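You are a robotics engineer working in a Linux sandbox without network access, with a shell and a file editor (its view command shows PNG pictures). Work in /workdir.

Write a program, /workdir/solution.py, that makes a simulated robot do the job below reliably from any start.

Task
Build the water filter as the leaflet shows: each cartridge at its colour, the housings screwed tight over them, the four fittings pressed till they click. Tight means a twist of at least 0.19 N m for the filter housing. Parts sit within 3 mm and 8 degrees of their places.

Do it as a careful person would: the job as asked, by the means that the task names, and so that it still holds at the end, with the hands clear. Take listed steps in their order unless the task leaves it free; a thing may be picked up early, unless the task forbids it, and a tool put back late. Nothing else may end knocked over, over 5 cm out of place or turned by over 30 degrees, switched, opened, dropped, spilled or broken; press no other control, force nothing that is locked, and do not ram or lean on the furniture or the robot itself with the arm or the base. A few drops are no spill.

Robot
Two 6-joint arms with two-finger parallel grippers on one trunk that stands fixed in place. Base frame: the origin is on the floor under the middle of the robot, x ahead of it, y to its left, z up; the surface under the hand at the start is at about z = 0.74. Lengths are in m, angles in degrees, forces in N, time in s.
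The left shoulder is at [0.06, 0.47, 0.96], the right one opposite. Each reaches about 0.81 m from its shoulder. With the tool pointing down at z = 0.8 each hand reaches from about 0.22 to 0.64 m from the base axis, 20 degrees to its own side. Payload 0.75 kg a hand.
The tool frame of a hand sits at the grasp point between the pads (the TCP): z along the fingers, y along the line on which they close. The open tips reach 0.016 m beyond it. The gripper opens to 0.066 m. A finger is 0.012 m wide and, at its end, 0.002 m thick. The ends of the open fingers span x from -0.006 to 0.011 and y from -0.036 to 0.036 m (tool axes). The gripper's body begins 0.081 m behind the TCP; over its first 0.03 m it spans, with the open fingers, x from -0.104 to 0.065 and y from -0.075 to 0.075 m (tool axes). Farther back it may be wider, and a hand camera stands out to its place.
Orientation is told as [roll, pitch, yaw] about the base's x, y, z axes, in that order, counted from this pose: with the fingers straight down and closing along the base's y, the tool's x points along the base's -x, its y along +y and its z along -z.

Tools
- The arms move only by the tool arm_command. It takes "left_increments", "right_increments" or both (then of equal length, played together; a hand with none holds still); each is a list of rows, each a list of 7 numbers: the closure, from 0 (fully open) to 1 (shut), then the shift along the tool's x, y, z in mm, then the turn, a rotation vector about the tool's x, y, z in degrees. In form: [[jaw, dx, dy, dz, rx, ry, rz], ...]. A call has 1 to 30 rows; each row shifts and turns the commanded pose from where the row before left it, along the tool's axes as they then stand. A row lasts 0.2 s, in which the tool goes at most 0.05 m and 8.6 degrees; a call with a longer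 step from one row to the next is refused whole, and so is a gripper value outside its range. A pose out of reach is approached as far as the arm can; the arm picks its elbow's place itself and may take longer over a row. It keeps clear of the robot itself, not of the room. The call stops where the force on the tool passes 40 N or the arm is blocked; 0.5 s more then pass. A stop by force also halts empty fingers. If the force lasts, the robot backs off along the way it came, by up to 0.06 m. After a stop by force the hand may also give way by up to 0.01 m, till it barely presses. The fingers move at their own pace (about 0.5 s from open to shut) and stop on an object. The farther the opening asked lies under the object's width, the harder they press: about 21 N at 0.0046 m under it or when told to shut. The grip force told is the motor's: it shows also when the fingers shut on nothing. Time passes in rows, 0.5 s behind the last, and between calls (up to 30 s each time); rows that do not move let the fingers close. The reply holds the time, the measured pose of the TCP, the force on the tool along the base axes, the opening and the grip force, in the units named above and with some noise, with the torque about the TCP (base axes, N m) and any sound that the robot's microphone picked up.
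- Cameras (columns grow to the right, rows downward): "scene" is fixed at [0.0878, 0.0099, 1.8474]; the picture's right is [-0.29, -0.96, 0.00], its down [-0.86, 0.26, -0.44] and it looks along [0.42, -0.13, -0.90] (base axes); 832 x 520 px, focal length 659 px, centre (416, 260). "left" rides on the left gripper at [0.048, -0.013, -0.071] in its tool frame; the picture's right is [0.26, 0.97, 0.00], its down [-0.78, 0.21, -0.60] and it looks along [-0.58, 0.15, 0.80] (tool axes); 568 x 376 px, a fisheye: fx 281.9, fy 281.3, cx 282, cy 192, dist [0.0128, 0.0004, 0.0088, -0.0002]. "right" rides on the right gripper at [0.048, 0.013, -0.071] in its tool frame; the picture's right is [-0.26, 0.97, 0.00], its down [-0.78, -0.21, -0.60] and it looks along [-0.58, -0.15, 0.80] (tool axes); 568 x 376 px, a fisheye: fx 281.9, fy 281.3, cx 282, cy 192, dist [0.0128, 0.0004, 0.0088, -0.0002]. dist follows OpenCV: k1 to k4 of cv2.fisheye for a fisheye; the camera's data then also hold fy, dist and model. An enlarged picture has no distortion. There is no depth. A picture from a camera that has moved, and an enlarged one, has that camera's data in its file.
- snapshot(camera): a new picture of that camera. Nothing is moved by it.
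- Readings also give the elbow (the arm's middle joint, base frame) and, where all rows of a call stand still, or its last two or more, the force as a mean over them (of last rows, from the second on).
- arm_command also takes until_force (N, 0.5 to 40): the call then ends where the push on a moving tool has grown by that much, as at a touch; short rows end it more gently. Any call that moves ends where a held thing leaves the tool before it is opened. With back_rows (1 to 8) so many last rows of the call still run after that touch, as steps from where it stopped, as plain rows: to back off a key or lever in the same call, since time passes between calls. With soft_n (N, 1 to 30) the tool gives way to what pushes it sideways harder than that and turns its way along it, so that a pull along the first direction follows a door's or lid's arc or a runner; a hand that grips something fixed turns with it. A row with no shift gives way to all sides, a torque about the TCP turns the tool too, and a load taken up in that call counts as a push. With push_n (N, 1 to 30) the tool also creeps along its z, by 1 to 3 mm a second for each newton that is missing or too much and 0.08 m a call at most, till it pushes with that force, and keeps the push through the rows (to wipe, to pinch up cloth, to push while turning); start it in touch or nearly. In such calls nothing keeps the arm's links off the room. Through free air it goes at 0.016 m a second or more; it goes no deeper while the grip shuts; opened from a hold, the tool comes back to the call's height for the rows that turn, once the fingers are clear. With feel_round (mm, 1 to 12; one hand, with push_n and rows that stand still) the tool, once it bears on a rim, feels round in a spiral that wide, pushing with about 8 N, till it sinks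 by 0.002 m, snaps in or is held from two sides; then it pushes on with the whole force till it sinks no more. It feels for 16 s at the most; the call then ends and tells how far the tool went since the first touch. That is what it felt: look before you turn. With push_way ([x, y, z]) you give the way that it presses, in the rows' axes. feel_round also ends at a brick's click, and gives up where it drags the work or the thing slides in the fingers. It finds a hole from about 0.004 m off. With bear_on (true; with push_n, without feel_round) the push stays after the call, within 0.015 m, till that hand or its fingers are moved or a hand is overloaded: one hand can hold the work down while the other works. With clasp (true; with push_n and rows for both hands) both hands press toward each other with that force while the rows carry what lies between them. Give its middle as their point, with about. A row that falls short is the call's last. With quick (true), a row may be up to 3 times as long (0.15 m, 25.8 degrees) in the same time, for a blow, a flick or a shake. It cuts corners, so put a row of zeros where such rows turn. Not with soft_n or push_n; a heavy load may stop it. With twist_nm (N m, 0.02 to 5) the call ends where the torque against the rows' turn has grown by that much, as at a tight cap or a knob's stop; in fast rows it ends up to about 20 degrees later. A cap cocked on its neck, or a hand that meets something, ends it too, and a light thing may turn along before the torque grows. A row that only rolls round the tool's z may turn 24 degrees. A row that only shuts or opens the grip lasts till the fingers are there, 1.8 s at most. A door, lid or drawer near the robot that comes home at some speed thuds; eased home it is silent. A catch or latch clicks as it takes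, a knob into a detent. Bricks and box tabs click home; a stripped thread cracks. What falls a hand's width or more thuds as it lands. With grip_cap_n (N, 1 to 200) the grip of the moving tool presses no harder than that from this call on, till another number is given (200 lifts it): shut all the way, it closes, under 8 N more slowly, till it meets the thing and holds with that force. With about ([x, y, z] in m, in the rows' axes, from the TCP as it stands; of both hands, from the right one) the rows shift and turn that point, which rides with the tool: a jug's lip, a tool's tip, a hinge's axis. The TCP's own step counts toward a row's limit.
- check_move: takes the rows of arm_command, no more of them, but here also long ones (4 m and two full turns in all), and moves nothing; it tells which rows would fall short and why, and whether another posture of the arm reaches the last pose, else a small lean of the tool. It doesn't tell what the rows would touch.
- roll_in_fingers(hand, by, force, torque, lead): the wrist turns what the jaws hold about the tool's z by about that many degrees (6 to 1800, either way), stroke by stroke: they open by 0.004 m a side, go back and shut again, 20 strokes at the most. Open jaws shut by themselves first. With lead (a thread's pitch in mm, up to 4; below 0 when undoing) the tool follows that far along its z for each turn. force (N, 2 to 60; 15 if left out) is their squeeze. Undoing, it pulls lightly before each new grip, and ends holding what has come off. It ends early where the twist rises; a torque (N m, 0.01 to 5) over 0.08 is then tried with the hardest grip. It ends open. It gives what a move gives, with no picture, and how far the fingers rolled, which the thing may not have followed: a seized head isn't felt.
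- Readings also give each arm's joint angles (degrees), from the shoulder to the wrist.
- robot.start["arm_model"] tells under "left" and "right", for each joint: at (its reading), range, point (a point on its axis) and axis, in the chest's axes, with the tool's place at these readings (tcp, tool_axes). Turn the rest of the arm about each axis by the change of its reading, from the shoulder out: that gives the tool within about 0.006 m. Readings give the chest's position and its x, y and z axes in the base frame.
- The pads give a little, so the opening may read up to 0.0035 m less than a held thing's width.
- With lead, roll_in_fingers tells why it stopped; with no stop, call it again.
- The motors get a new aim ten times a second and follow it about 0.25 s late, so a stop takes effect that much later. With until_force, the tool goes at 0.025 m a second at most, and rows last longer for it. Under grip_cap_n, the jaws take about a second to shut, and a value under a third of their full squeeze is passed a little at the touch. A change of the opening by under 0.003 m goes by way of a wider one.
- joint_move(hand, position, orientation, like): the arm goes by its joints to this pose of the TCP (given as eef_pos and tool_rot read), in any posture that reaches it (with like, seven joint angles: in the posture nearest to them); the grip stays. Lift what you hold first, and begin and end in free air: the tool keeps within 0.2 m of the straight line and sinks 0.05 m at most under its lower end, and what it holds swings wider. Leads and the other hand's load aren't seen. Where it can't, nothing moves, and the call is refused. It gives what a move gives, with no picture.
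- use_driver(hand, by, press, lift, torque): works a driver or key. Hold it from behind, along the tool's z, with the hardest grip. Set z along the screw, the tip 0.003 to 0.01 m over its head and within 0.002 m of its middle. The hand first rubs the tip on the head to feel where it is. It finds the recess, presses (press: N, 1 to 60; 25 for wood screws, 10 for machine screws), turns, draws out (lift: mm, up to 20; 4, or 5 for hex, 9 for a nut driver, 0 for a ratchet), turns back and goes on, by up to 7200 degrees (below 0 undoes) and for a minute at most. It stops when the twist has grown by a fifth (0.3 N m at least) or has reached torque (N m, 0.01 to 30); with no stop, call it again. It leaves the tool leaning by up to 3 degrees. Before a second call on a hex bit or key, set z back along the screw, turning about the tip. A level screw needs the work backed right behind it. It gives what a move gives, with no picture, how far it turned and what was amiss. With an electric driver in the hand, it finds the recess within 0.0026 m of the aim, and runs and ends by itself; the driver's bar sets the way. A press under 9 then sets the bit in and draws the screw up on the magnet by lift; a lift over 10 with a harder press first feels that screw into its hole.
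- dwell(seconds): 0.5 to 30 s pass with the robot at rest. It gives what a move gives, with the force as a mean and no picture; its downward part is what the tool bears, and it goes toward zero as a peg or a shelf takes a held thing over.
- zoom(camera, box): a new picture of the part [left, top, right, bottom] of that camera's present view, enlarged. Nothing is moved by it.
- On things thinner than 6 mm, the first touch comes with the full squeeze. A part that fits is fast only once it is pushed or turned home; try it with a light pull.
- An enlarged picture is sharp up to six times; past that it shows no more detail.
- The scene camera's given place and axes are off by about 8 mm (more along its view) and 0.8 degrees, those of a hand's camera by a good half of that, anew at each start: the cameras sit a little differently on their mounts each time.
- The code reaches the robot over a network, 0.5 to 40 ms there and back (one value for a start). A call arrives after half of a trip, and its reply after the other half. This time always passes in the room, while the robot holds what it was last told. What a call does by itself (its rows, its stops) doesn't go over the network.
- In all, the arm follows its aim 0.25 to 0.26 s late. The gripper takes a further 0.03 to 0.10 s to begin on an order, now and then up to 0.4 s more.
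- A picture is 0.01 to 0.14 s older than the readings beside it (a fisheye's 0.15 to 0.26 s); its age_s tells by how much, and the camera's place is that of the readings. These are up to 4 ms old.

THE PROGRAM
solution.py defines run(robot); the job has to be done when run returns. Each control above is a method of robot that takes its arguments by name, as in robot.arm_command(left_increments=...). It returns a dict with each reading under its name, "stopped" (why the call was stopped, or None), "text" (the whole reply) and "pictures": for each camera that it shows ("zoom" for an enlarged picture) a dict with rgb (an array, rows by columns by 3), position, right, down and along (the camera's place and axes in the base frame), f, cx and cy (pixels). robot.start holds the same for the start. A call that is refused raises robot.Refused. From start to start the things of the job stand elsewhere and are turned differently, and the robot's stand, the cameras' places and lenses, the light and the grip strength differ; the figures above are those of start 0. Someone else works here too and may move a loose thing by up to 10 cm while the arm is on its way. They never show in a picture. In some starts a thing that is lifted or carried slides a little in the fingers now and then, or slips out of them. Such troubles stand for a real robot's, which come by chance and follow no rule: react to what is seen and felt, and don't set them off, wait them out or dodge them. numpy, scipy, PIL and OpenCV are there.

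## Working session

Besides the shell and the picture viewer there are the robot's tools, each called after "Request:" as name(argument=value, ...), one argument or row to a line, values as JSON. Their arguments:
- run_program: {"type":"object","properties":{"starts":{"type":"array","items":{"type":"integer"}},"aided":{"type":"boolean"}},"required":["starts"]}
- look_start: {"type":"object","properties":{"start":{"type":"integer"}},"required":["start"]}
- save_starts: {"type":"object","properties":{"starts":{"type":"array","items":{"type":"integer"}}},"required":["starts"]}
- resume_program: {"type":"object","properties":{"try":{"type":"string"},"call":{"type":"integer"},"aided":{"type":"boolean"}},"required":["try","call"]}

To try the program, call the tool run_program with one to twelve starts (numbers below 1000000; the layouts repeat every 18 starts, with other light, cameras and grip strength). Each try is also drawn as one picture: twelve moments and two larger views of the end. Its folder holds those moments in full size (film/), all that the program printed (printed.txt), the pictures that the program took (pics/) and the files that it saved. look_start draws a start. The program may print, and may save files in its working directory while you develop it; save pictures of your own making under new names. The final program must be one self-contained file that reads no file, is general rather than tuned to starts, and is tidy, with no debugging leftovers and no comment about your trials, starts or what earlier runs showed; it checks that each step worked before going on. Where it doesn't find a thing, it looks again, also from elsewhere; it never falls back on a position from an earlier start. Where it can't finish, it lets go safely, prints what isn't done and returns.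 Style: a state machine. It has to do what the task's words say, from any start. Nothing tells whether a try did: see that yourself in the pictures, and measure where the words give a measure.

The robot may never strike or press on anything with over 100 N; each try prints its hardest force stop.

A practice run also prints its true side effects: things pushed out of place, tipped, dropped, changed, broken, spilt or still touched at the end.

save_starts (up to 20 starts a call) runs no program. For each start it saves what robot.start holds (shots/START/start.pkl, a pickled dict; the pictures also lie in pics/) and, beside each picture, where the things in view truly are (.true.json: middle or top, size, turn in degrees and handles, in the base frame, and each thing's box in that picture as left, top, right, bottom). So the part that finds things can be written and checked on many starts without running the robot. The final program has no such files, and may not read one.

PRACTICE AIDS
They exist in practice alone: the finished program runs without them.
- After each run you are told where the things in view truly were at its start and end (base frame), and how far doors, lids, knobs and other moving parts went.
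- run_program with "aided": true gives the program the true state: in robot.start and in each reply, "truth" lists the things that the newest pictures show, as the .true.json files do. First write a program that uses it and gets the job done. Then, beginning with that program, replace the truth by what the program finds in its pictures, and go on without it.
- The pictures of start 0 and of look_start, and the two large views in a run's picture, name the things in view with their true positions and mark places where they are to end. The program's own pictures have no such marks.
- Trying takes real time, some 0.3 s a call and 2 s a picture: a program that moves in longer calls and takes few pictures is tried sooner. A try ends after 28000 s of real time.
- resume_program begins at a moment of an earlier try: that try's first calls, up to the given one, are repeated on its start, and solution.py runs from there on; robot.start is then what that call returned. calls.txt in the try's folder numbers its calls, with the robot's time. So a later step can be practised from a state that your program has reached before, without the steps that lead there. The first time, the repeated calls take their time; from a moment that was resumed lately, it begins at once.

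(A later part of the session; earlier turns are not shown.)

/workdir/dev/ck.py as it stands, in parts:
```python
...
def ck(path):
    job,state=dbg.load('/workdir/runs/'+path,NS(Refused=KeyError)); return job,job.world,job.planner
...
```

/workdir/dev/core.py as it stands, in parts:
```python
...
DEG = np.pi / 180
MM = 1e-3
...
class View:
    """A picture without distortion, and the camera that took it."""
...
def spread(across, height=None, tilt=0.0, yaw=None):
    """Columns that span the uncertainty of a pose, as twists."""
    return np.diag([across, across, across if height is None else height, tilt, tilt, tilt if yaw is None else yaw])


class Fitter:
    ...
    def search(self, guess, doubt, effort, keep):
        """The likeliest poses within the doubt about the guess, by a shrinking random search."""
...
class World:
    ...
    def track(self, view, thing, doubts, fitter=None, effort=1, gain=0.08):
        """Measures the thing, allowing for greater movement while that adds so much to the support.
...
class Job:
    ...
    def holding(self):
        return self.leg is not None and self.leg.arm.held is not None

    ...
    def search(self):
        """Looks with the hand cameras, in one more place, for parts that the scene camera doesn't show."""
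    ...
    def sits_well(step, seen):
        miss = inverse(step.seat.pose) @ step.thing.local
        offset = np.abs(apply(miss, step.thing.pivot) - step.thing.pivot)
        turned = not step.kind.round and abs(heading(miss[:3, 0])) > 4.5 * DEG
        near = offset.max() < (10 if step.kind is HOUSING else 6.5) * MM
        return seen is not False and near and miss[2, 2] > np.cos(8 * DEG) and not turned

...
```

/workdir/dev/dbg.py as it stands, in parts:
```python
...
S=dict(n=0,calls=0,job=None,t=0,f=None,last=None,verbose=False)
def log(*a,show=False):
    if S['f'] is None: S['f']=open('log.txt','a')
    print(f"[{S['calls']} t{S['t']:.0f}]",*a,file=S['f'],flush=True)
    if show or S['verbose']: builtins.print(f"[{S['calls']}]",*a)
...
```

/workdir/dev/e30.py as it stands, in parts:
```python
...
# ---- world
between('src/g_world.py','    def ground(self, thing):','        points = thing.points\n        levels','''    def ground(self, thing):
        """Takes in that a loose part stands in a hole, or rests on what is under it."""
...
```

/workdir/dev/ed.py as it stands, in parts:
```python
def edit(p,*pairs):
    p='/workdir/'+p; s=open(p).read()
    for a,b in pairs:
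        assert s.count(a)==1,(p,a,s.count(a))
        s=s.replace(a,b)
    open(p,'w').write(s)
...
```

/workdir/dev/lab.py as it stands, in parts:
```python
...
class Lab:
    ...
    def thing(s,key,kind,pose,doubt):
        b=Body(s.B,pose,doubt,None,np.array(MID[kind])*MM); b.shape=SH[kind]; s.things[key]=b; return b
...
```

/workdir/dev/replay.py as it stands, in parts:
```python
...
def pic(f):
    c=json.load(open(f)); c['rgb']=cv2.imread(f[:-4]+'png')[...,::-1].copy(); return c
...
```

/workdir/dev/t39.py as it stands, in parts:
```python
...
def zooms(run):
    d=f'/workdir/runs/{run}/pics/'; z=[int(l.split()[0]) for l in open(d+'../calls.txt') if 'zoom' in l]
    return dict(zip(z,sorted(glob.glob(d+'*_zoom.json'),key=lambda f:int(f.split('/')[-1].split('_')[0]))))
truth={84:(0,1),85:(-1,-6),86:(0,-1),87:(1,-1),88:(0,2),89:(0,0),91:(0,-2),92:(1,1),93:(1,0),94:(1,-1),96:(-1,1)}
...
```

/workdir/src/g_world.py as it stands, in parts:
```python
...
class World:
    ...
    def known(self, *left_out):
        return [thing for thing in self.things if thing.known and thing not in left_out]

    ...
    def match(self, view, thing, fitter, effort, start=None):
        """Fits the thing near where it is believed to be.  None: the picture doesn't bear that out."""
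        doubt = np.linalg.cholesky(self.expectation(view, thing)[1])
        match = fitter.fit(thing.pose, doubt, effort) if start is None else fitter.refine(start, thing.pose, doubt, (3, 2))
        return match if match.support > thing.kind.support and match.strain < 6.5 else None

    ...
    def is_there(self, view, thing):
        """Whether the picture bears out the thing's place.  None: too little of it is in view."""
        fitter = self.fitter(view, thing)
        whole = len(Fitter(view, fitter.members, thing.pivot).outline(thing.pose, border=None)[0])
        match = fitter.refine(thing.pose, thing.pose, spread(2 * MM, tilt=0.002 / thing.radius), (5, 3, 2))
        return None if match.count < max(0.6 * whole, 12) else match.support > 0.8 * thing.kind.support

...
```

```bash
cd /workdir; cat src/i_skills.py
```

```text
# ------------------------------------------------------------------------------------ skills

NUDGED = [spread(0.5 * MM, 0.1 * MM, 0.05 * DEG, 0.2 * DEG), spread(7 * MM, 1 * MM, 0.3 * DEG, 3 * DEG),
          spread(15 * MM, 2 * MM, 1 * DEG, 8 * DEG)]
SLID = [np.diag([*np.array(slip) * MM, *np.array(swing) * DEG])          # in the fingers, about the pinch
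        for slip, swing in (((0.8, 0.4, 0.8), (1, 2, 1)), ((5, 1, 5), (6, 10, 6)), ((7, 1, 7), (10, 35, 10)))]
LOOSE_THREAD = 930 * DEG        # so far a housing turns freely
WHOLE_THREAD = 1060 * DEG       # and about here it meets its seal
TIGHT, JAMMED = 0.37, 0.62      # N m, as read with the wrist's own friction


class Setback(Exception):
    """Something did not work out; the job looks again and goes on from what it sees."""


def cube(centre, half):
    return centre + np.vstack([np.eye(3), -np.eye(3)]) * half


class Skills:
    """What the arms can do."""

    def __init__(self, world, planner):
        self.world, self.planner = world, planner

    # -- getting about

    def go(self, arm, posture):
        """Takes the arm to a posture through free air."""
        if not arm.aim_known:
            arm.reset_aim()
        path = self.planner.route(arm, posture)
        if path is None:
            raise Setback("no free way for the arm")
        if not arm.follow(path, rest=1):
            raise Setback("the arm was stopped on its way")
        if np.abs(arm.angles - posture).max() > 8 * DEG:
            arm.command([], rest=5)
            if np.abs(arm.angles - posture).max() > 8 * DEG:
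                arm.aim, arm.aim_known = arm.readings, False
                raise Setback("the arm did not arrive")

    def park(self, arm):
        """Takes the arm to its side, out of the scene camera's view."""
        posture = np.array([72 if arm.side == "left" else -72, -18, 102, 0, 96, 0]) * DEG
        if np.abs(arm.angles - posture).max() > 0.2:
            self.go(arm, posture)
            arm.aim_known = False

    def nearest_arm(self, point):
        return min(self.world.arms, key=lambda arm: norm(point - arm.shoulder))

    def call(self, arm):
        """Makes room for this arm; the first time, it learns where its fingers and camera truly are."""
        world = self.world
        for other in world.arms:
            if other is not arm:
                self.park(other)
        if arm.calibrated:
            return
        earlier = []
        for _ in range(3):
            posture = self.planner.viewpoint(arm, world.base.middle, 0.22, earlier)
            if posture is None:
                break
            earlier.append(posture)
            self.go(arm, posture)
            self.see_fingers(arm)
            view = arm.look(world.base.points)
            self.find_again(view, world.base, 3)
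            world.take_white(view)
        arm.calibrated = True

    # -- looking

    def see_fingers(self, arm):
        view = arm.look(apply(arm.pose, [(0, 0.05, -0.02), (0, -0.05, -0.02), (0, 0, 0.03)]))
        self.world.track(view, self.world.fingers[arm], [spread(0)], Fitter(view, [(finger_edges(arm.gap), np.eye(4))], np.zeros(3)), 3)

    def find_again(self, view, thing, effort=1):
        """Measures the base or the board; returns whether enough of it is in view."""
        seen = self.world.track(view, thing, NUDGED, effort=effort)
        if seen is False:
            thing.known = False
            raise Setback(f"the {thing.kind.name} is not where it was")
        return seen

    def aim_camera(self, point, distance):
        """Brings the nearer hand camera to bear on a point; returns its arm, or None."""
        arm = self.nearest_arm(point)
        self.call(arm)
        posture = self.planner.viewpoint(arm, point, distance, [arm.angles])
        if posture is not None:
            self.go(arm, posture)
            return arm
        return None

    def see_loose(self, arm, thing):
        world = self.world
        view = arm.look(cube(thing.middle, thing.radius + 0.02))
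        doubts = [world.rest_doubt(thing, thing.pose, across, across / thing.radius) for across in (0.7 * MM, 6 * MM)]
        if world.track(view, thing, [0.4 * doubts[0], doubts[1]]) is False:
            thing.known = False
            world.mirages.append((thing.kind, thing.middle))
            raise Setback(f"the {thing.kind.name} is not where it was")

    def study(self, thing):
        """Takes a closer look at a loose part, from a new side."""
        arm = self.aim_camera(thing.middle, 0.13 + thing.radius)
        if arm is not None:
            self.see_loose(arm, thing)

    def check_hold(self, leg):
        arm, thing = leg.arm, leg.thing
        if arm.gap < 4 * MM:
            arm.held, thing.known = None, False
            thing.pass_to(None)
            raise Setback(f"the {thing.kind.name} slipped out of the fingers")

    def see_held(self, leg, view):
        self.check_hold(leg)
        thing = leg.thing
        to_middle = twist_map(PINCH, apply(thing.local, thing.pivot), np.eye(3))
        return self.world.track(view, thing, [to_middle @ doubt for doubt in SLID], gain=0.08 if thing.kind.round else 0.025)

    def see_stop(self, leg):
        """Measures what is held against what it is to go on or in."""
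        arm, stop = leg.arm, leg.stop
        view = arm.look(np.vstack([leg.thing.points, cube(stop.pose[:3, 3], 0.06 if stop.support else 0.0)]))
        if stop.support is not None and not self.find_again(view, stop.support):
            self.find_again(arm.look(stop.support.points), stop.support)
        self.see_held(leg, view)

    def see_seated(self, arm, thing):
        view = arm.look(np.vstack([thing.points, cube(thing.pose[:3, 3], 0.06)]))
        self.find_again(view, self.world.base)
        return self.world.track(view, thing, (spread(1 * MM, tilt=2 * DEG), spread(5 * MM, tilt=8 * DEG)))

    # -- picking

    def take_hold(self, arm, tool, width, name):
        """Comes down to the tool pose and shuts the fingers on something of this width."""
        arm.settle(raised(tool, 0.018), 3 * MM, PINCH, 1)
        arm.line(tool, 0.006)
        if apply(arm.pose, PINCH)[2] < apply(tool, PINCH)[2] + 4.5 * MM:
            arm.settle(tool, 1.5 * MM, PINCH, 2)
        if norm(apply(arm.pose, PINCH) - apply(tool, PINCH)) < 6 * MM:
            arm.grip(0)
            if abs(arm.gap + 1.5 * MM - width) < 4.5 * MM:
                return
        self.planner.barred.append((arm, tool))
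        self.let_go(arm, width)
        raise Setback(f"the fingers missed the {name}")

    def let_go(self, arm, width):
        arm.grip(opening_for(width))
        arm.held = None
        arm.line(raised(arm.pose, HOVER), 0.012, rest=1)

    def pick(self, leg):
        arm, thing, planner = leg.arm, leg.thing, self.planner
        self.call(arm)
        arm.jaw = 1 - opening_for(leg.width) / OPEN
        height = HOVER if np.isfinite(planner.strain(arm, (thing.pose @ leg.grasp)[None], (HOVER,))) else 0.025
        self.go(arm, arm.solve(raised(thing.pose @ leg.grasp, height)))
        for above in (height, 0.018):
            if above < height:
                arm.settle(raised(thing.pose @ leg.grasp, height), 5 * MM, PINCH, 1)
                arm.line(raised(thing.pose @ leg.grasp, above), 0.012, rest=1)
            self.see_loose(arm, thing)
            tool = thing.pose @ leg.grasp
            if planner.tool_costs(arm, raised(tool, GRAZE + 1 * MM)[None], leg.width, planner.obstacles(thing), 0.02, True)[0] == np.inf:
                raise Setback(f"the {thing.kind.name} needs another grasp")
        leg.origin = Stop(None, thing.pose, 0.0)
        self.take_hold(arm, tool, leg.width, thing.kind.name)
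        arm.held = thing
        thing.pass_to(arm)
        self.centre_in_hand(leg)
        arm.line(raised(arm.pose, height), 0.012, rest=1)
        if not self.see_held(leg, arm.look(thing.points)):
            planner.barred.append((arm, tool))

    @staticmethod
    def centre_in_hand(leg):
        """Shutting the fingers has pushed the part into line with them."""
        thing, planned = leg.thing, inverse(leg.grasp)
        change = twist_between(thing.local, planned, PINCH) * (0, 1, 0, 0.7, 0, 0.7)
        thing.local = moved(thing.local, change, PINCH)
        thing.loosen(np.diag([0.7 * MM, 0.7 * MM, 0.7 * MM, 3 * DEG, 2.5 * DEG, 3 * DEG]))

    # -- putting

    def bring(self, leg):
        """Brings the held part over its stop and lines it up there."""
        arm, thing = leg.arm, leg.thing
        for height in (0.022, 0.022, 0.005) if leg.stop.depth else (0.022,):
            stop = self.planner.fit_stop(leg, [leg.stop])
            if stop is None:
                leg.failures += 2
                raise Setback(f"the {thing.kind.name} can't be put there as it is held")
            leg.stop = stop
            tool = raised(stop.pose, stop.depth + height) @ inverse(thing.local)
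            distance, angle = gap_between(arm.pose, tool)
            if distance > 0.035 or angle > 12 * DEG:
                self.go(arm, arm.solve(tool))
            elif distance > 3 * MM or angle > 1.5 * DEG:
                arm.line(tool, 0.006, rest=1)
            else:
                continue
            self.see_stop(leg)

    @staticmethod
    def height_over(leg):
        thing, stop = leg.thing, leg.stop
        return (inverse(stop.pose) @ thing.pose)[2, 3] if stop.support else thing.middle[2] - apply(stop.pose, thing.pivot)[2]

    def ease_in(self, leg):
        """Pushes lightly, giving way to the sides; returns whether the part sinks."""
        before = self.height_over(leg)
        for force in (5, 9):
            if force == 5 or self.height_over(leg) > min(before, leg.stop.depth) - 2.5 * MM:
                leg.arm.push(-UP * force, leg.thing.pose[:3, 3], rows=2)
        return self.height_over(leg) < before - 1.8 * MM

    def lower(self, leg, aside):
        """Lowers the part onto or into its stop; returns how far above its place it stays."""
        arm, thing, stop = leg.arm, leg.thing, leg.stop
        rest = stop.pose @ inverse(thing.local)
        arm.settle(shift(aside + UP * self.height_over(leg)) @ rest, (0.7 if stop.depth else 4) * MM, thing.local[:3, 3], 2)
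        stages = [(stop.depth - 0.005, 0.003), (stop.depth - 0.011, 0.003), (0.008, 0.01), (-0.004, 0.004)]
        lag = (9 if thing.kind is HOUSING else 3) * MM      # so far the hand may trail with nothing in its way
        for height, step in stages if stop.depth else [(-0.003, 0.005)]:
            if self.height_over(leg) > height + 1.5 * MM:
                arm.line(shift(aside + UP * height) @ rest, step, free=False)
                if stop.depth and self.height_over(leg) > max(height + lag, 5 * MM):
                    if not self.ease_in(leg):
                        break
                    aside = (thing.pose - stop.pose)[:3, 3] * (1, 1, 0)
                    aside = unit(aside) * min(norm(aside), 4.5 * MM)
        return self.height_over(leg)

    @staticmethod
    def likeliest(leg, contacts):
        """How far aside to aim, given the joint readings at which the part has met the rim of its place.

        A camera judges distance least well; the height of the contacts tells how it has erred.
        """
        arm, thing, stop = leg.arm, leg.thing, leg.stop
        if not contacts:
            return np.zeros(3)
        feet = np.array([(arm.tool_at(readings + arm.errors[:6]) @ thing.local - stop.pose)[:3, 3] for readings in contacts])
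        capture = (1.5 if thing.kind in FITTING_SEATS else 3.5) * MM
        draws = np.random.default_rng(0).standard_normal((1200, 4))
        errors = 0.9 * capture * draws[:, :3] + 2.3 * MM * draws[:, 3:] * unit((thing.pose - arm.camera.pose)[:3, 3])
        odds = np.exp(-0.5 * ((np.clip(np.median(feet[:, 2]) - stop.depth, -0.003, 0.003) - errors[:, 2]) / (1.5 * MM)) ** 2)
        odds *= np.prod(1 - 0.85 * np.exp(-(norm((errors[:, None] - feet)[..., :2]) / capture) ** 4), 1)
        return errors[np.argmax(np.exp(-(norm((errors[:, None] - errors)[..., :2]) / capture) ** 2) @ odds)] * (1, 1, 0)

    def put(self, leg):
        """Sets the held part in its stop, trying round it if need be, and keeps hold of it."""
        arm, thing, contacts = leg.arm, leg.thing, []
        for attempt in range(16):
            if attempt % 4 == 0:
                self.bring(leg)
            height = self.lower(leg, self.likeliest(leg, contacts))
            self.check_hold(leg)
            if height < 6 * MM or (not leg.stop.depth and (height < 10 * MM or leg.failures > 4)):
                return
            if not leg.stop.depth:
                self.planner.uneven.append(thing.middle)
                arm.line(raised(arm.pose, 0.022), 0.006, rest=1)
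                leg.failures += 2
                raise Setback(f"the place for the {thing.kind.name} is not free")
            contacts.append(arm.readings)
            arm.line(raised(arm.pose, max(leg.stop.depth - height, 0) + 0.006), 0.006, rest=1)
            if attempt % 2 == 0:
                self.see_stop(leg)
        leg.failures += 1
        raise Setback(f"the {thing.kind.name} does not go in")

    def press(self, leg):
        """Presses straight down till it clicks, or the fingers slide down it."""
        for force in (6, 11, 17, 24):
            if not leg.arm.clicked and (force < 17 or self.height_over(leg) > -4 * MM):
                leg.arm.push(-UP * force, leg.thing.pose[:3, 3])

    def leave(self, leg):
        """Eases off, lets go of the part and draws back."""
        arm, thing, base = leg.arm, leg.thing, self.world.base
        arm.push(-UP * 1.5, thing.pose[:3, 3] if leg.stop.depth else thing.middle, rows=2)
        thing.pass_to(base if leg.stop.support is base else None)
        self.let_go(arm, leg.width)

    # -- screwing

    def screw_tool(self, stroke, azimuth):
        return self.world.base.pose @ self.planner.screw_grasp(stroke.place, stroke.lean, azimuth)

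    def see_boss(self, stroke):
        base = self.world.base
        self.find_again(stroke.arm.look(cube(apply(base.pose, np.array([*stroke.place, 0]) * MM), 0.11)), base)

    def span(self, stroke):
        """Brings the open fingers round the top of a housing."""
        arm = stroke.arm
        self.call(arm)
        arm.jaw = 0.0
        self.go(arm, arm.solve(raised(self.screw_tool(stroke, stroke.at), 0.035)))
        self.see_boss(stroke)
        arm.settle(raised(self.screw_tool(stroke, stroke.at), 0.035), 3 * MM, PINCH, 1)
        arm.line(self.screw_tool(stroke, stroke.at), 0.009)

    def swing(self, stroke, azimuth, **options):
        """Turns the hand about the housing's axis to this azimuth."""
        arm = stroke.arm
        azimuths = np.linspace(stroke.at, azimuth, int(abs(azimuth - stroke.at) / (7 * DEG)) + 2)
        postures = np.array([arm.solve(self.screw_tool(stroke, each)) for each in azimuths])
        if stroke.lean:
            arrived = arm.follow(postures[1:], careful=True, **options)
        else:
            arrived = arm.roll(stroke.at - azimuth, **options)
        stroke.at = azimuth if arrived else azimuths[norm(postures - arm.angles).argmin()]
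        return arrived

    def clasp(self, stroke):
        """Shuts the fingers where a stroke can begin; returns whether they have the housing."""
        arm = stroke.arm
        if not arm.aim_known:
            arm.reset_aim()
        if stroke.at - stroke.last < 15 * DEG:
            self.swing(stroke, stroke.first, rest=1)
            self.see_boss(stroke)
        arm.settle(self.screw_tool(stroke, stroke.at), 2 * MM, PINCH, 2)
        arm.grip(0)
        if abs(arm.gap / MM + 1 - HOUSING_WIDTH) > 4:
            self.let_go(arm, OPEN)
            return False
        return True

    def turn(self, stroke, loose):
        """One stroke, brisk for this angle and then by feel.  Returns the angle and whether the twist ended it.

        A leaning hand feels less well, and looks now and then whether the base turns along.
        """
        arm, begin, torque, firm = stroke.arm, stroke.at, 0.0, False
        end = max(stroke.last, begin - max(loose or 0, 0) - (10 if loose is None else 65) * DEG) if stroke.lean else stroke.last
        if not stroke.lean:
            arm.push(-UP * 3, arm.pose[:3, 3], rows=1)
        while stroke.at > end + 0.1 * DEG and not firm:
            brisk = (loose or 0) - (begin - stroke.at)
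            if brisk > 20 * DEG:
                arrived = self.swing(stroke, max(end, stroke.at - brisk), twist_nm=0.7 if stroke.lean else 0.4)
            else:
                gently = torque > 0.16 or (loose is None and stroke.at == begin)
                arrived = self.swing(stroke, max(end, stroke.at - (5 if gently else 13) * DEG))
            torque = arm.twist / np.cos(stroke.lean)
            firm = not arrived or torque > (JAMMED if brisk > 20 * DEG and stroke.lean else TIGHT)
        arm.grip(OPEN)
        if firm or end > stroke.last:
            self.see_boss(stroke)
        return begin - stroke.at, firm and (torque > TIGHT or brisk > 20 * DEG)

    # -- sliding

    def see_hold(self, thing, hold):
        self.find_again(hold.arm.look(cube(apply(thing.pose @ hold.grasp, PINCH), 0.08)), thing)

    def slide(self, slide):
        """Takes hold of the board or the base, and slides it."""
        thing, holding = slide.thing, []
        riders = self.world.riders()[1:] if thing.kind is BOARD else []
        arms = [hold.arm for hold in slide.holds]
        for arm in arms[::-1]:
            if len(arms) == 1 or not arm.calibrated:
                self.call(arm)
        try:
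            for hold in slide.holds:
                hold.arm.jaw = 1 - opening_for(hold.width) / OPEN
                self.go(hold.arm, hold.arm.solve(raised(thing.pose @ hold.grasp, HOVER)))
                self.see_hold(thing, hold)
                hold.arm.settle(raised(thing.pose @ hold.grasp, HOVER), 5 * MM, PINCH, 1)
                self.take_hold(hold.arm, thing.pose @ hold.grasp, hold.width, thing.kind.name)
                holding.append(hold)
                if hold.width == HOUSING_WIDTH * MM:
                    hold.arm.grip(hold.width + 4 * MM)      # with play, so that the housing isn't turned
            goals = {arm: slide.motion @ arm.pose for arm in arms}
            count = int(gap_between(arms[0].pose, goals[arms[0]])[0] / 0.005) + 1
            drive({arm: arm.aims(arm.straight(goal, count), True) for arm, goal in goals.items()}, rest=2)
            short = np.mean([apply(goal, PINCH) - apply(arm.pose, PINCH) for arm, goal in goals.items()], 0) * (1, 1, 0)
        finally:
            for hold in holding:
                hold.arm.push(UP * 0.1, apply(hold.arm.pose, PINCH), rows=1)
            for hold in holding:
                self.let_go(hold.arm, hold.width)
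        for rider in riders:
            rider.pass_to(thing)
        thing.local = shift(-short) @ slide.motion @ thing.local
        thing.loosen(spread(2 * MM, 0.2 * MM, 0.1 * DEG, (0.5 if riders else 3) * DEG))
        try:
            for hold in slide.holds:
                self.see_hold(thing, hold)
        finally:
            for rider in riders:
                rider.pass_to(None)
```

```bash
cd /workdir; cat src/j_job.py
```

```text
# ----------------------------------------------------------------------------- state machine

HOME = 0.035                # so near to where they stood the board and the base are to end


@dataclass(eq=False)
class Step:
    """One thing to be done; steps of one stage may be taken in any order."""
    stage: int
    kind: Kind
    seat: Seat
    thing: Thing = None     # the part, once it sits in this place
    turned: float = 0.0     # how far a housing has been screwed on
    firm: bool = False      # whether the twist ended the last stroke
    proofs: int = 0         # fresh grips in a row that could hardly turn it
    done: bool = False

    def undo(self):
        """Its part counts as a loose one again."""
        self.thing.pass_to(None)
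        self.thing, self.turned, self.firm, self.proofs, self.done = None, 0.0, False, 0, False


class Job:
    """Each state is a method that returns the next state, or None at the end."""

    PATIENCE = 14           # setbacks and legs that one step may take

    def __init__(self, robot):
        self.world = World(robot)
        self.planner = Planner(self.world)
        self.mover = Mover(self.world, self.planner)
        self.skills = Skills(self.world, self.planner)
        self.steps = [Step(0, kind, seat) for kind, seat in CARTRIDGE_SEATS.items()]
        self.steps += [Step(1, HOUSING, seat) for seat in HOUSING_SEATS]
        self.steps += [Step(2 + number, kind, seat) for number, (kind, seat) in enumerate(FITTING_SEATS.items())]
        self.step = self.leg = self.slide = self.stroke = None
        self.efforts, self.inspections, self.ready = 0, 0, False
        self.put_aside, self.slid, self.searched, self.hidden = [], [], [], []
        self.homes = {}         # where the board and the base stood at first

    def run(self, state):
        while state is not None:
            try:
                state = state()
            except (Setback, self.world.robot.Refused) as trouble:
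                print(f"Setback: {trouble}.")
                self.efforts += 1
                state = self.choose if self.efforts < self.PATIENCE + 6 else self.report

    def holding(self):
        return self.leg is not None and self.leg.arm.held is not None

    def loose(self, kind=None):
        return [part for part in self.world.parts if part.parent is None and kind in (None, part.kind)]

    def missing(self):
        """The loose parts to look for; one that a search has failed to find can wait till its turn."""
        kinds = [step.kind for step in self.due()] if self.ready else []
        return [part for part in self.loose() if not part.known and (part.kind in kinds or part not in self.hidden)]

    def seat_of(self, part):
        return next(step.seat for step in self.steps if step.kind is part.kind)

    def strayed(self):
        return any(gap_between(home, thing.pose)[0] > HOME for thing, home in self.homes.items())

    def due(self):
        """The steps that may be taken now; of the housings, the farthest comes first."""
        left = [step for step in self.steps if not step.done]
        due = [step for step in left if step.thing is not None] or [step for step in left if step.stage == left[0].stage]
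        if due and due[0].kind is HOUSING:
            places = [apply(self.world.base.pose, step.seat.pose[:3, 3]) for step in due]
            return [due[np.argmax([norm(place - self.skills.nearest_arm(place).shoulder) for place in places])]]
        return due

    # -- finding things

    def look_round(self):
        """Clears the view and finds everything whose place isn't known."""
        world = self.world
        for arm in world.arms:
            self.skills.park(arm)
        world.survey()
        if not (world.base.known and world.board.known):
            raise Setback("the base or its board is not to be seen")
        return self.search if self.missing() and not self.holding() else self.choose

    def search(self):
        """Looks with the hand cameras, in one more place, for parts that the scene camera doesn't show."""
        world, missing = self.world, self.missing()
        spots = [apply(world.board.pose, (x, y, 0)) for x in (-0.38, -0.19, 0, 0.19, 0.38) for y in (-0.14, 0.02, 0.18)]
        left = [number for number in range(len(spots)) if number not in self.searched]
        if not missing:
            self.searched = []
            return self.plan
        if not left:
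            self.searched, self.hidden = [], missing
            self.efforts += 3
            raise Setback(f"the {missing[0].kind.name} is not to be found")
        self.searched.append(min(left, key=lambda number: norm(spots[number] - missing[0].middle)))
        spot = spots[self.searched[-1]]
        arm = self.skills.aim_camera(spot, 0.24)
        if arm is not None:
            view = arm.look(cube(spot, 0.15))
            for part in missing:
                world.find(view, part, spot)
        return self.search

    # -- deciding

    def choose(self):
        """Checks that things still are where they were."""
        world = self.world
        if self.holding():
            self.skills.check_hold(self.leg)
            self.leg.failures += 1
            if self.leg.failures > 2 or self.efforts >= self.PATIENCE:
                return self.set_down
            return self.put if world.base.known else self.look_round
        if self.efforts >= self.PATIENCE or (world.base.known and not self.due()):
            return self.inspect
        if world.base.known:
            world.refresh()
        if world.base.known and self.efforts:
            self.check_seated()
        return self.plan if world.base.known and world.board.known and not self.missing() else self.look_round

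    def plan(self):
        """Plans the next leg of the job."""
        due = self.due()
        if not due:
            return self.choose
        if not self.ready:
            return self.make_room
        if due[0].thing is not None:
            self.step = due[0]
            return self.screw
        choices = [(step, part) for step in due for part in self.loose(step.kind) if part.known]
        for step, part in self.intruders(due)[:1]:
            if part.kind is not step.kind:
                if self.aside(part, [], np.zeros(3)):
                    return self.pick
                raise Setback(f"the {part.kind.name} is in the way")
            choices = [(step, part)]
        legs = [(leg, step) for step, part in choices for leg in [self.best_leg(part, step.seat)] if leg is not None]
        if legs:
            self.leg, self.step = min(legs, key=lambda entry: entry[0].cost)
            return self.pick
        step, part = choices[self.efforts % len(choices)]
        if self.efforts % 2 and self.neighbour_aside(part, part.middle, apply(self.world.base.pose, step.seat.pose[:3, 3])):
            return self.pick
        self.ready = self.efforts != 4
        self.skills.study(part)
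        raise Setback(f"no way to take the {part.kind.name}")

    def intruders(self, steps):
        """The loose parts that take up the places of these steps, each with its step."""
        return [(step, part) for step in steps for part in self.loose() if part.known
                and step.kind.shape.distance(apply(inverse(self.world.base.pose @ step.seat.pose), part.points)).min() < 2 * MM]

    def best_leg(self, part, seat):
        """A cartridge that lies may be stood up on either end."""
        leg = self.planner.next_leg(part, seat)
        if part.kind in CARTRIDGE_SEATS and part.pose[2, 2] < 0.7:
            flip = frame(UPSIDE_DOWN, 2 * part.pivot)
            part.local = part.local @ flip
            other = self.planner.next_leg(part, seat)
            if other is not None and (leg is None or other.cost < leg.cost):
                return other
            part.local = part.local @ flip
        return leg

    def aside(self, part, keep_out, move):
        """Plans to put a part out of the way, three times at the most; returns whether there is such a leg."""
        if self.put_aside.count(part) > 2:
            return False
        self.put_aside.append(part)
        self.leg = self.planner.leg_aside(part, self.seat_of(part), keep_out, move)
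        if self.leg is None and self.put_aside.count(part) == 1:
            self.skills.study(part)
            return self.aside(part, keep_out, move)
        return self.leg is not None

    def neighbour_aside(self, spared, *places):
        """Plans to take the nearest other loose part away from these places."""
        keep_out = [Shape().lathe([(0, 100), (200, 100)], np.append(place[:2], TABLE) / MM) for place in places]
        near = [(part.distance(np.array(places)).min(), part) for part in self.loose() if part.known and part is not spared]
        return any(self.aside(part, keep_out, np.zeros(3)) for gap, part in sorted(near, key=lambda entry: entry[0]) if gap < 0.11)

    def make_room(self):
        """Before the work, and when it is stuck: the base within easy reach, and the small parts clear of it."""
        world = self.world
        self.skills.call(self.skills.nearest_arm(world.base.middle))
        self.homes = self.homes or {thing: thing.pose for thing in (world.board, world.base)}
        fixed = [part for part in world.parts if self.put_aside.count(part) > 2]
        self.slide = self.mover.nearer(fixed) if self.slid.count(world.board) < 2 and self.efforts < 10 else None
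        if self.slide is None and self.slid.count(world.base) < (3 if world.seated() else 1) and self.efforts < 12:
            self.slide = self.mover.handier(inverse(self.homes[world.board]) @ self.homes[world.base], fixed)
        if self.slide and self.slide.blockers:
            return self.pick if self.aside(self.slide.blockers[0], self.mover.spaces(self.slide), self.slide.move) else self.make_room
        if self.slide:
            return self.move_work
        for part in self.loose() if self.efforts < 10 else []:
            if part.known and part.kind in FITTING_SEATS and self.planner.is_crowded(part, np.zeros(3)) and self.aside(part, [], np.zeros(3)):
                return self.pick
        self.ready, self.efforts = True, 5 * any(step.done for step in self.steps)
        return self.choose

    # -- acting

    def move_work(self):
        self.skills.slide(self.slide)
        self.slid.append(self.slide.thing)
        return self.look_round

    def pick(self):
        self.skills.pick(self.leg)
        return self.put

    def put(self):
        self.leg.arm.clicked = False
        self.skills.put(self.leg)
        return self.seat if self.leg.stop.support is self.world.base else self.release

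    def set_down(self):
        """Puts down a part that can't go where it was meant to."""
        leg = self.leg
        stop = self.planner.other_stop(leg, self.seat_of(leg.thing), leg.failures < 6)
        if stop is not None and leg.failures < 12:
            leg.stop = stop
            self.skills.put(leg)
        return self.release

    def release(self):
        """Leaves a part at a stop on its way."""
        leg = self.leg
        self.efforts += 1
        self.skills.leave(leg)
        leg.thing.pass_to(None)
        leg.thing.loosen(spread(1 * MM, tilt=3 * DEG))
        self.skills.see_loose(leg.arm, leg.thing)
        return self.choose

    def seat(self):
        """Leaves a part on the base, a fitting pressed home, and checks how it sits."""
        leg, step, part = self.leg, self.step, self.leg.thing
        if step.kind in FITTING_SEATS:
            self.skills.press(leg)
        self.skills.leave(leg)
        step.thing = part
        try:
            seen = self.skills.see_seated(leg.arm, part)
        except Setback:
            seen = None
        if not self.sits_well(step, seen) or (step.kind in FITTING_SEATS and not leg.arm.clicked):
            step.undo()
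            raise Setback(f"the {part.kind.name} does not sit in its place")
        part.put(step.seat.pose, spread(0.5 * MM, tilt=0.5 * DEG), self.world.base)
        if step.kind is not HOUSING:
            step.done, self.efforts = True, 0
        return self.choose

    @staticmethod
    def sits_well(step, seen):
        miss = inverse(step.seat.pose) @ step.thing.local
        offset = np.abs(apply(miss, step.thing.pivot) - step.thing.pivot)
        turned = not step.kind.round and abs(heading(miss[:3, 0])) > 4.5 * DEG
        near = offset.max() < (10 if step.kind is HOUSING else 6.5) * MM
        return seen is not False and near and miss[2, 2] > np.cos(8 * DEG) and not turned

    def check_seated(self):
        """Checks that the fittings and the bare cartridges still sit in their places; one that doesn't is done again."""
        world, skills = self.world, self.skills
        covered = [step.seat.place for step in self.steps if step.kind is HOUSING and step.thing is not None]
        steps = [step for step in self.steps if step.done and step.seat.place not in covered]
        view = world.close_up(np.vstack([world.base.points] + [step.thing.points for step in steps])) if steps else None
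        for step in steps:
            if not step.kind.round:
                world.track(view, step.thing, [spread(0.5 * MM, tilt=1 * DEG, yaw=4 * DEG)], effort=2)
            if not self.sits_well(step, world.is_there(view, step.thing)):
                arm = skills.aim_camera(step.thing.middle, 0.13 + step.thing.radius)
                if arm is not None and not self.sits_well(step, skills.see_seated(arm, step.thing)):
                    step.undo()
                    raise Setback(f"the {step.kind.name} has left its place")

    def screw(self):
        """Brings a hand to a housing that stands on its thread."""
        place = self.step.seat.place
        inside = [step.thing for step in self.steps if step.seat.place == place]
        self.stroke = self.planner.best_stroke(self.world.base.pose, place, self.planner.obstacles(*inside))
        if self.stroke is None or self.stroke.first - self.stroke.last < 60 * DEG:
            if self.neighbour_aside(None, self.step.thing.middle):
                return self.pick
        if self.stroke is None:
            raise Setback("no room to turn the housing")
        self.skills.span(self.stroke)
        return self.turn

    def turn(self):
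        """One stroke.  The housing is tight once fresh grips can hardly turn it, or turn the base along."""
        step, base = self.step, self.world.base
        if not self.skills.clasp(self.stroke):
            if not step.turned:
                step.undo()
            raise Setback("the fingers missed the housing")
        before, leaning, firm = base.pose, self.stroke.lean > 0, step.firm
        angle, step.firm = self.skills.turn(self.stroke, None if firm else LOOSE_THREAD - step.turned)
        along = max(heading((inverse(base.pose) @ before)[:3, 0]), 0)
        step.turned += max(angle - along, 5 * DEG)
        dragged = along > (2.2 if firm else 3.5) * DEG and step.turned > WHOLE_THREAD
        step.proofs = step.proofs + 1 + (firm and dragged) if dragged or (step.firm and angle < 22 * DEG) else 0
        step.firm = step.firm or dragged
        tight = step.proofs > leaning + leaning * (step.turned < WHOLE_THREAD) + 3 * (step.turned < LOOSE_THREAD)
        if not tight and step.turned < 2 * LOOSE_THREAD:
            return self.turn
        self.skills.let_go(self.stroke.arm, OPEN)
        if not tight:
            step.undo()
            self.efforts += 3
            raise Setback("a housing does not get tight")
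        step.thing.local = raised(step.seat.pose, -5.8 * MM)
        step.done, self.efforts = True, 0
        return self.choose

    # -- ending

    def inspect(self):
        """A last look at the work, with the hands out of the way."""
        world = self.world
        for arm in world.arms:
            self.skills.park(arm)
        if not self.due() and self.inspections < 3:
            self.inspections += 1
            self.skills.find_again(world.close_up(np.vstack([step.thing.points for step in self.steps])), world.base)
            self.check_seated()
        return self.tidy

    def tidy(self):
        """Slides the board back to where it stood, and takes the hands away."""
        world = self.world
        for arm in world.arms:
            self.skills.park(arm)
        if not self.homes or not world.base.known:
            return self.report
        if not world.board.known or not world.track(world.close_up(world.board.points), world.board, NUDGED):
            world.find(world.overview(), world.board)
        move = (self.homes[world.board] - world.board.pose)[:3, 3] * (1, 1, 0)
        needed = world.board.known and self.strayed() and norm(move) > 0.012 and len(self.slid) < 6
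        self.slide = self.mover.shift_board(move, world.parts) if needed else None
        if self.slide is None:
            return self.report
        self.skills.slide(self.slide)
        self.slid.append(world.board)
        return self.tidy

    def report(self):
        if self.holding():
            self.skills.let_go(self.leg.arm, self.leg.width)
        left = [step.kind.name for step in self.steps if not step.done]
        if any(gap_between(home, thing.pose)[0] > 0.045 for thing, home in self.homes.items()):
            left.append("putting the board and the base back")
        print(f"Not done: {', '.join(left)}." if left else "The filter is built.")


def run(robot):
    job = Job(robot)
    job.run(job.look_round)
```

```bash
cd /workdir; ls | head -50; ls -d */ | head -20; cat dev/show.sh; cat dev/ck.py
```

```text
build.py
dev
mont.py
mz.py
pics
runs
shots
solution.py
src
start0
dev/
pics/
runs/
shots/
src/
start0/
# usage: show.sh RUN START [from call] [to call] [pattern]
awk -v a=${3:-0} -v b=${4:-99999} '{n=substr($1,2)+0; if(n>=a&&n<=b)print}' /workdir/runs/$1_start$2/log.txt | grep -E "${5:-PICK|Setback|MOVE_|TIDY|INSPECT|SET_DOWN|SEARCH|seated|stroke|END|heard: (pop|thud|crack)|Traceback}" | sed 's/  */ /g' | cut -c1-${W:-130}
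import dbg,sys
from core import *
from types import SimpleNamespace as NS
np.set_printoptions(precision=3,suppress=True,linewidth=200)
def ck(path):
    job,state=dbg.load('/workdir/runs/'+path,NS(Refused=KeyError)); return job,job.world,job.planner
def why(W,P,th,top=5):
    G=P.grasps[th.kind]; print(th.kind.name,th.middle,'z',th.pose[:3,2])
    for arm in W.arms:
        w=G.way_in(th.pose[2,:3]); tools=th.pose@G.poses; reach=w&np.isfinite(P.strain(arm,tools,(0,.025))); res=[]
        for j in np.nonzero(reach)[0]:
            c,r,room=gripper_balls(opening_for(G.widths[j])); pts=place_points(tools[j:j+1],c)
            g=[(P.clearance(pts,r+room,[])[0],'table')]+[(P.clearance(pts,r+room,[(t.shape,t.pose)])[0],t.kind.name) for t in W.known(th)]+[(P.clearance(pts,r+room,[(W.clothes,np.eye(4))])[0],'cloth'),(P.clearance(pts,r+room,[(TRUNK,np.eye(4))])[0],'trunk')]
            m=min(g,key=lambda e:e[0]); res.append((float(round(m[0]/MM,1)),m[1],round(G.widths[j]/MM),round(np.degrees(np.arccos(-tools[j,2,2])))))
        print('  ',arm.side,'dist %.3f'%norm((th.middle-arm.shoulder)[:2]),'reach',reach.sum(),sorted(res)[::-1][:top])
```

```bash
cd /workdir; grep -c "not there" runs/02[0-5]*/log.txt | grep -v ":0" | head -20; python3 -c "
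import numpy as np
print((np.mean([.1])>.5) is False)"; cat dev/t39.py; grep -c "is not where it was" runs/02[3-5]*/log.txt | tr '\n' ' '
```

```text
False
from ck import *
import builtins,glob,json,re
from replay import pic
def zooms(run):
    d=f'/workdir/runs/{run}/pics/'; z=[int(l.split()[0]) for l in open(d+'../calls.txt') if 'zoom' in l]
    return dict(zip(z,sorted(glob.glob(d+'*_zoom.json'),key=lambda f:int(f.split('/')[-1].split('_')[0]))))
truth={84:(0,1),85:(-1,-6),86:(0,-1),87:(1,-1),88:(0,2),89:(0,0),91:(0,-2),92:(1,1),93:(1,0),94:(1,-1),96:(-1,1)}
if __name__=='__main__':
  for s,tr in truth.items():
    run=f'025_start{s}'; L=open(f'/workdir/runs/{run}/log.txt').read()
    call=int(re.search(r'\[(\d+) t\d+\] TIDY',L)[1]); job,W,P=ck(f'{run}/ck{call}.pkl'); Z=zooms(run)
    view=View(pic(Z[call]),W.camera); out=[]
    for st,t in zip(job.steps[-2:],tr):
        th=st.thing
        r=W.track(view,th,[spread(0.5*MM,tilt=1*DEG,yaw=4*DEG)],effort=2); m=dbg.S['last'][1]
        out.append(f"{th.kind.name[:5]} {r} sup {m.support:.2f} n {m.count} yaw {heading((inverse(st.seat.pose)@th.local)[:3,0])/DEG:.1f} true {t}")
    builtins.print(s,*out,sep=' | ')
runs/023_start46/log.txt:0 runs/023_start47/log.txt:0 runs/023_start48/log.txt:0 runs/023_start50/log.txt:3 runs/023_start51/log.txt:0 runs/023_start52/log.txt:0 runs/023_start56/log.txt:1 runs/023_start57/log.txt:0 runs/023_start59/log.txt:0 runs/023_start60/log.txt:0 runs/023_start63/log.txt:0 runs/023_start71/log.txt:0 runs/025_start84/log.txt:1 runs/025_start85/log.txt:1 runs/025_start86/log.txt:0 runs/025_start87/log.txt:0 runs/025_start88/log.txt:0 runs/025_start89/log.txt:0 runs/025_start91/log.txt:0 runs/025_start92/log.txt:0 runs/025_start93/log.txt:0 runs/025_start94/log.txt:0 runs/025_start96/log.txt:0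 runs/025_start99/log.txt:0 
```

```bash
cd /workdir/dev; python3 - <<'E'
from ed import edit
edit('src/g_world.py',("else match.support > 0.8 * thing.kind.support","else bool(match.support > 0.8 * thing.kind.support)"))
E
cd ..; grep -n "0.8 \* thing.kind.support" src/g_world.py; python3 build.py; cat > dev/t45.py <<'E'
import dbg
dbg.Grasps=lambda k:None
from t39 import *
import sys
run=sys.argv[1]; L=open(f'/workdir/runs/{run}/log.txt').read(); Z=zooms(run); tot=0; nf=0; nn=0
for call in sorted(set(map(int,re.findall(r'\[(\d+) t\d+\] CHOOSE',L)))):
    if call+1 not in Z: continue
    try: job,W,P=ck(f'{run}/ck{call}.pkl')
    except Exception as e: continue
    p=pic(Z[call+1])
    if p['position'][2]<1.7 or job.holding(): continue
    view=View(p,W.camera); out=[]
    for th in [t for t in W.known(W.board,W.leaflet) if t.parent is None]:
        r=W.is_there(view,th); m=dbg.S['last'][1]; tot+=1; nn+=r is None
        if r is False: nf+=1; out.append(f'{th.kind.name.split()[-1]} {m.support:.2f}/{m.count}')
    if out: builtins.print(run,call,*out)
builtins.print(run,'tot',tot,'false',nf,'none',nn)
E
cd /tmp; nproc; for s in 84 85 86 87 88 89 91 92 93 94 96 99; do (python3 /workdir/dev/t45.py 025_start$s > /tmp/t45_$s.txt 2>&1 &) ; done; sleep 100; cat /tmp/t45_*.txt | cut -c1-200
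```

```text
239:        return None if match.count < max(0.6 * whole, 12) else bool(match.support > 0.8 * thing.kind.support)
2
025_start84 tot 126 false 0 none 36
025_start85 tot 141 false 0 none 49
025_start86 tot 133 false 0 none 31
025_start87 tot 107 false 0 none 46
025_start88 tot 102 false 0 none 33
025_start89 tot 129 false 0 none 36
025_start91 tot 133 false 0 none 43
025_start92 tot 145 false 0 none 33
025_start93 tot 163 false 0 none 39
025_start94 tot 123 false 0 none 36
025_start96 tot 140 false 0 none 35
025_start99 tot 171 false 0 none 72
```

```bash
cd /workdir; cat > dev/t46.py <<'E'
import dbg
dbg.Grasps=lambda k:None
from t39 import *
for s,tr in truth.items():
    run=f'025_start{s}'; L=open(f'/workdir/runs/{run}/log.txt').read()
    call=int(re.search(r'\[(\d+) t\d+\] TIDY',L)[1]); job,W,P=ck(f'{run}/ck{call}.pkl'); Z=zooms(run)
    view=View(pic(Z[call]),W.camera); out=[]
    for st in job.steps[3:]:
        th=st.thing
        if not st.kind.round: W.track(view,th,[spread(0.5*MM,tilt=1*DEG,yaw=4*DEG)],effort=2)
        r=W.is_there(view,th); m=dbg.S['last'][1]
        out.append(f"{th.kind.name.split()[-1][:5]} {r} {m.support:.2f}/{m.count} {job.sits_well(st,r)}")
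    builtins.print(s,*out,sep=' | ')
E
cd /tmp; python3 /workdir/dev/t46.py 2>&1 | cut -c1-260
```

```text
84 | housi True 0.84/241 True | housi True 0.80/233 True | housi True 0.83/231 True | stopp True 0.93/40 True | knob True 0.95/37 True | elbow True 0.93/43 True | spout True 0.84/102 True
85 | housi True 0.81/237 True | housi True 0.75/244 True | housi True 0.76/249 True | stopp True 0.91/42 True | knob True 0.68/41 True | elbow True 0.91/50 True | spout True 0.67/108 False
86 | housi True 0.80/245 True | housi True 0.82/250 True | housi True 0.82/252 True | stopp True 0.89/42 True | knob True 0.95/42 True | elbow True 0.93/54 True | spout True 0.81/118 True
87 | housi True 0.80/231 True | housi True 0.80/224 True | housi True 0.88/216 True | stopp True 0.93/39 True | knob True 0.98/36 True | elbow True 0.91/53 True | spout True 0.82/107 True
88 | housi True 0.85/281 True | housi True 0.85/263 True | housi True 0.87/262 True | stopp True 0.87/40 True | knob None 0.98/19 True | elbow None 0.93/37 True | spout None 0.88/82 True
89 | housi True 0.88/355 True | housi True 0.87/333 True | housi True 0.76/311 True | stopp True 0.87/57 True | knob True 0.92/59 True | elbow True 0.91/76 True | spout True 0.90/175 True
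91 | housi True 0.73/247 True | housi True 0.79/239 True | housi True 0.81/237 True | stopp True 0.92/42 True | knob True 0.98/41 True | elbow True 0.93/54 True | spout True 0.89/125 True
92 | housi True 0.80/310 True | housi True 0.79/307 True | housi True 0.78/298 True | stopp True 0.87/53 True | knob True 0.96/51 True | elbow True 0.90/62 True | spout True 0.83/156 True
93 | housi True 0.81/234 True | housi True 0.80/231 True | housi True 0.83/225 True | stopp True 0.91/40 True | knob True 0.60/37 True | elbow True 0.95/50 True | spout True 0.79/104 True
94 | housi True 0.80/232 True | housi True 0.85/233 True | housi True 0.83/237 True | stopp True 0.89/40 True | knob True 0.96/38 True | elbow True 0.93/49 True | spout True 0.85/113 True
96 | housi True 0.82/207 True | housi True 0.79/237 True | housi True 0.86/245 True | stopp True 0.92/40 True | knob True 0.95/41 True | elbow True 0.89/46 True | spout True 0.86/119 True
```

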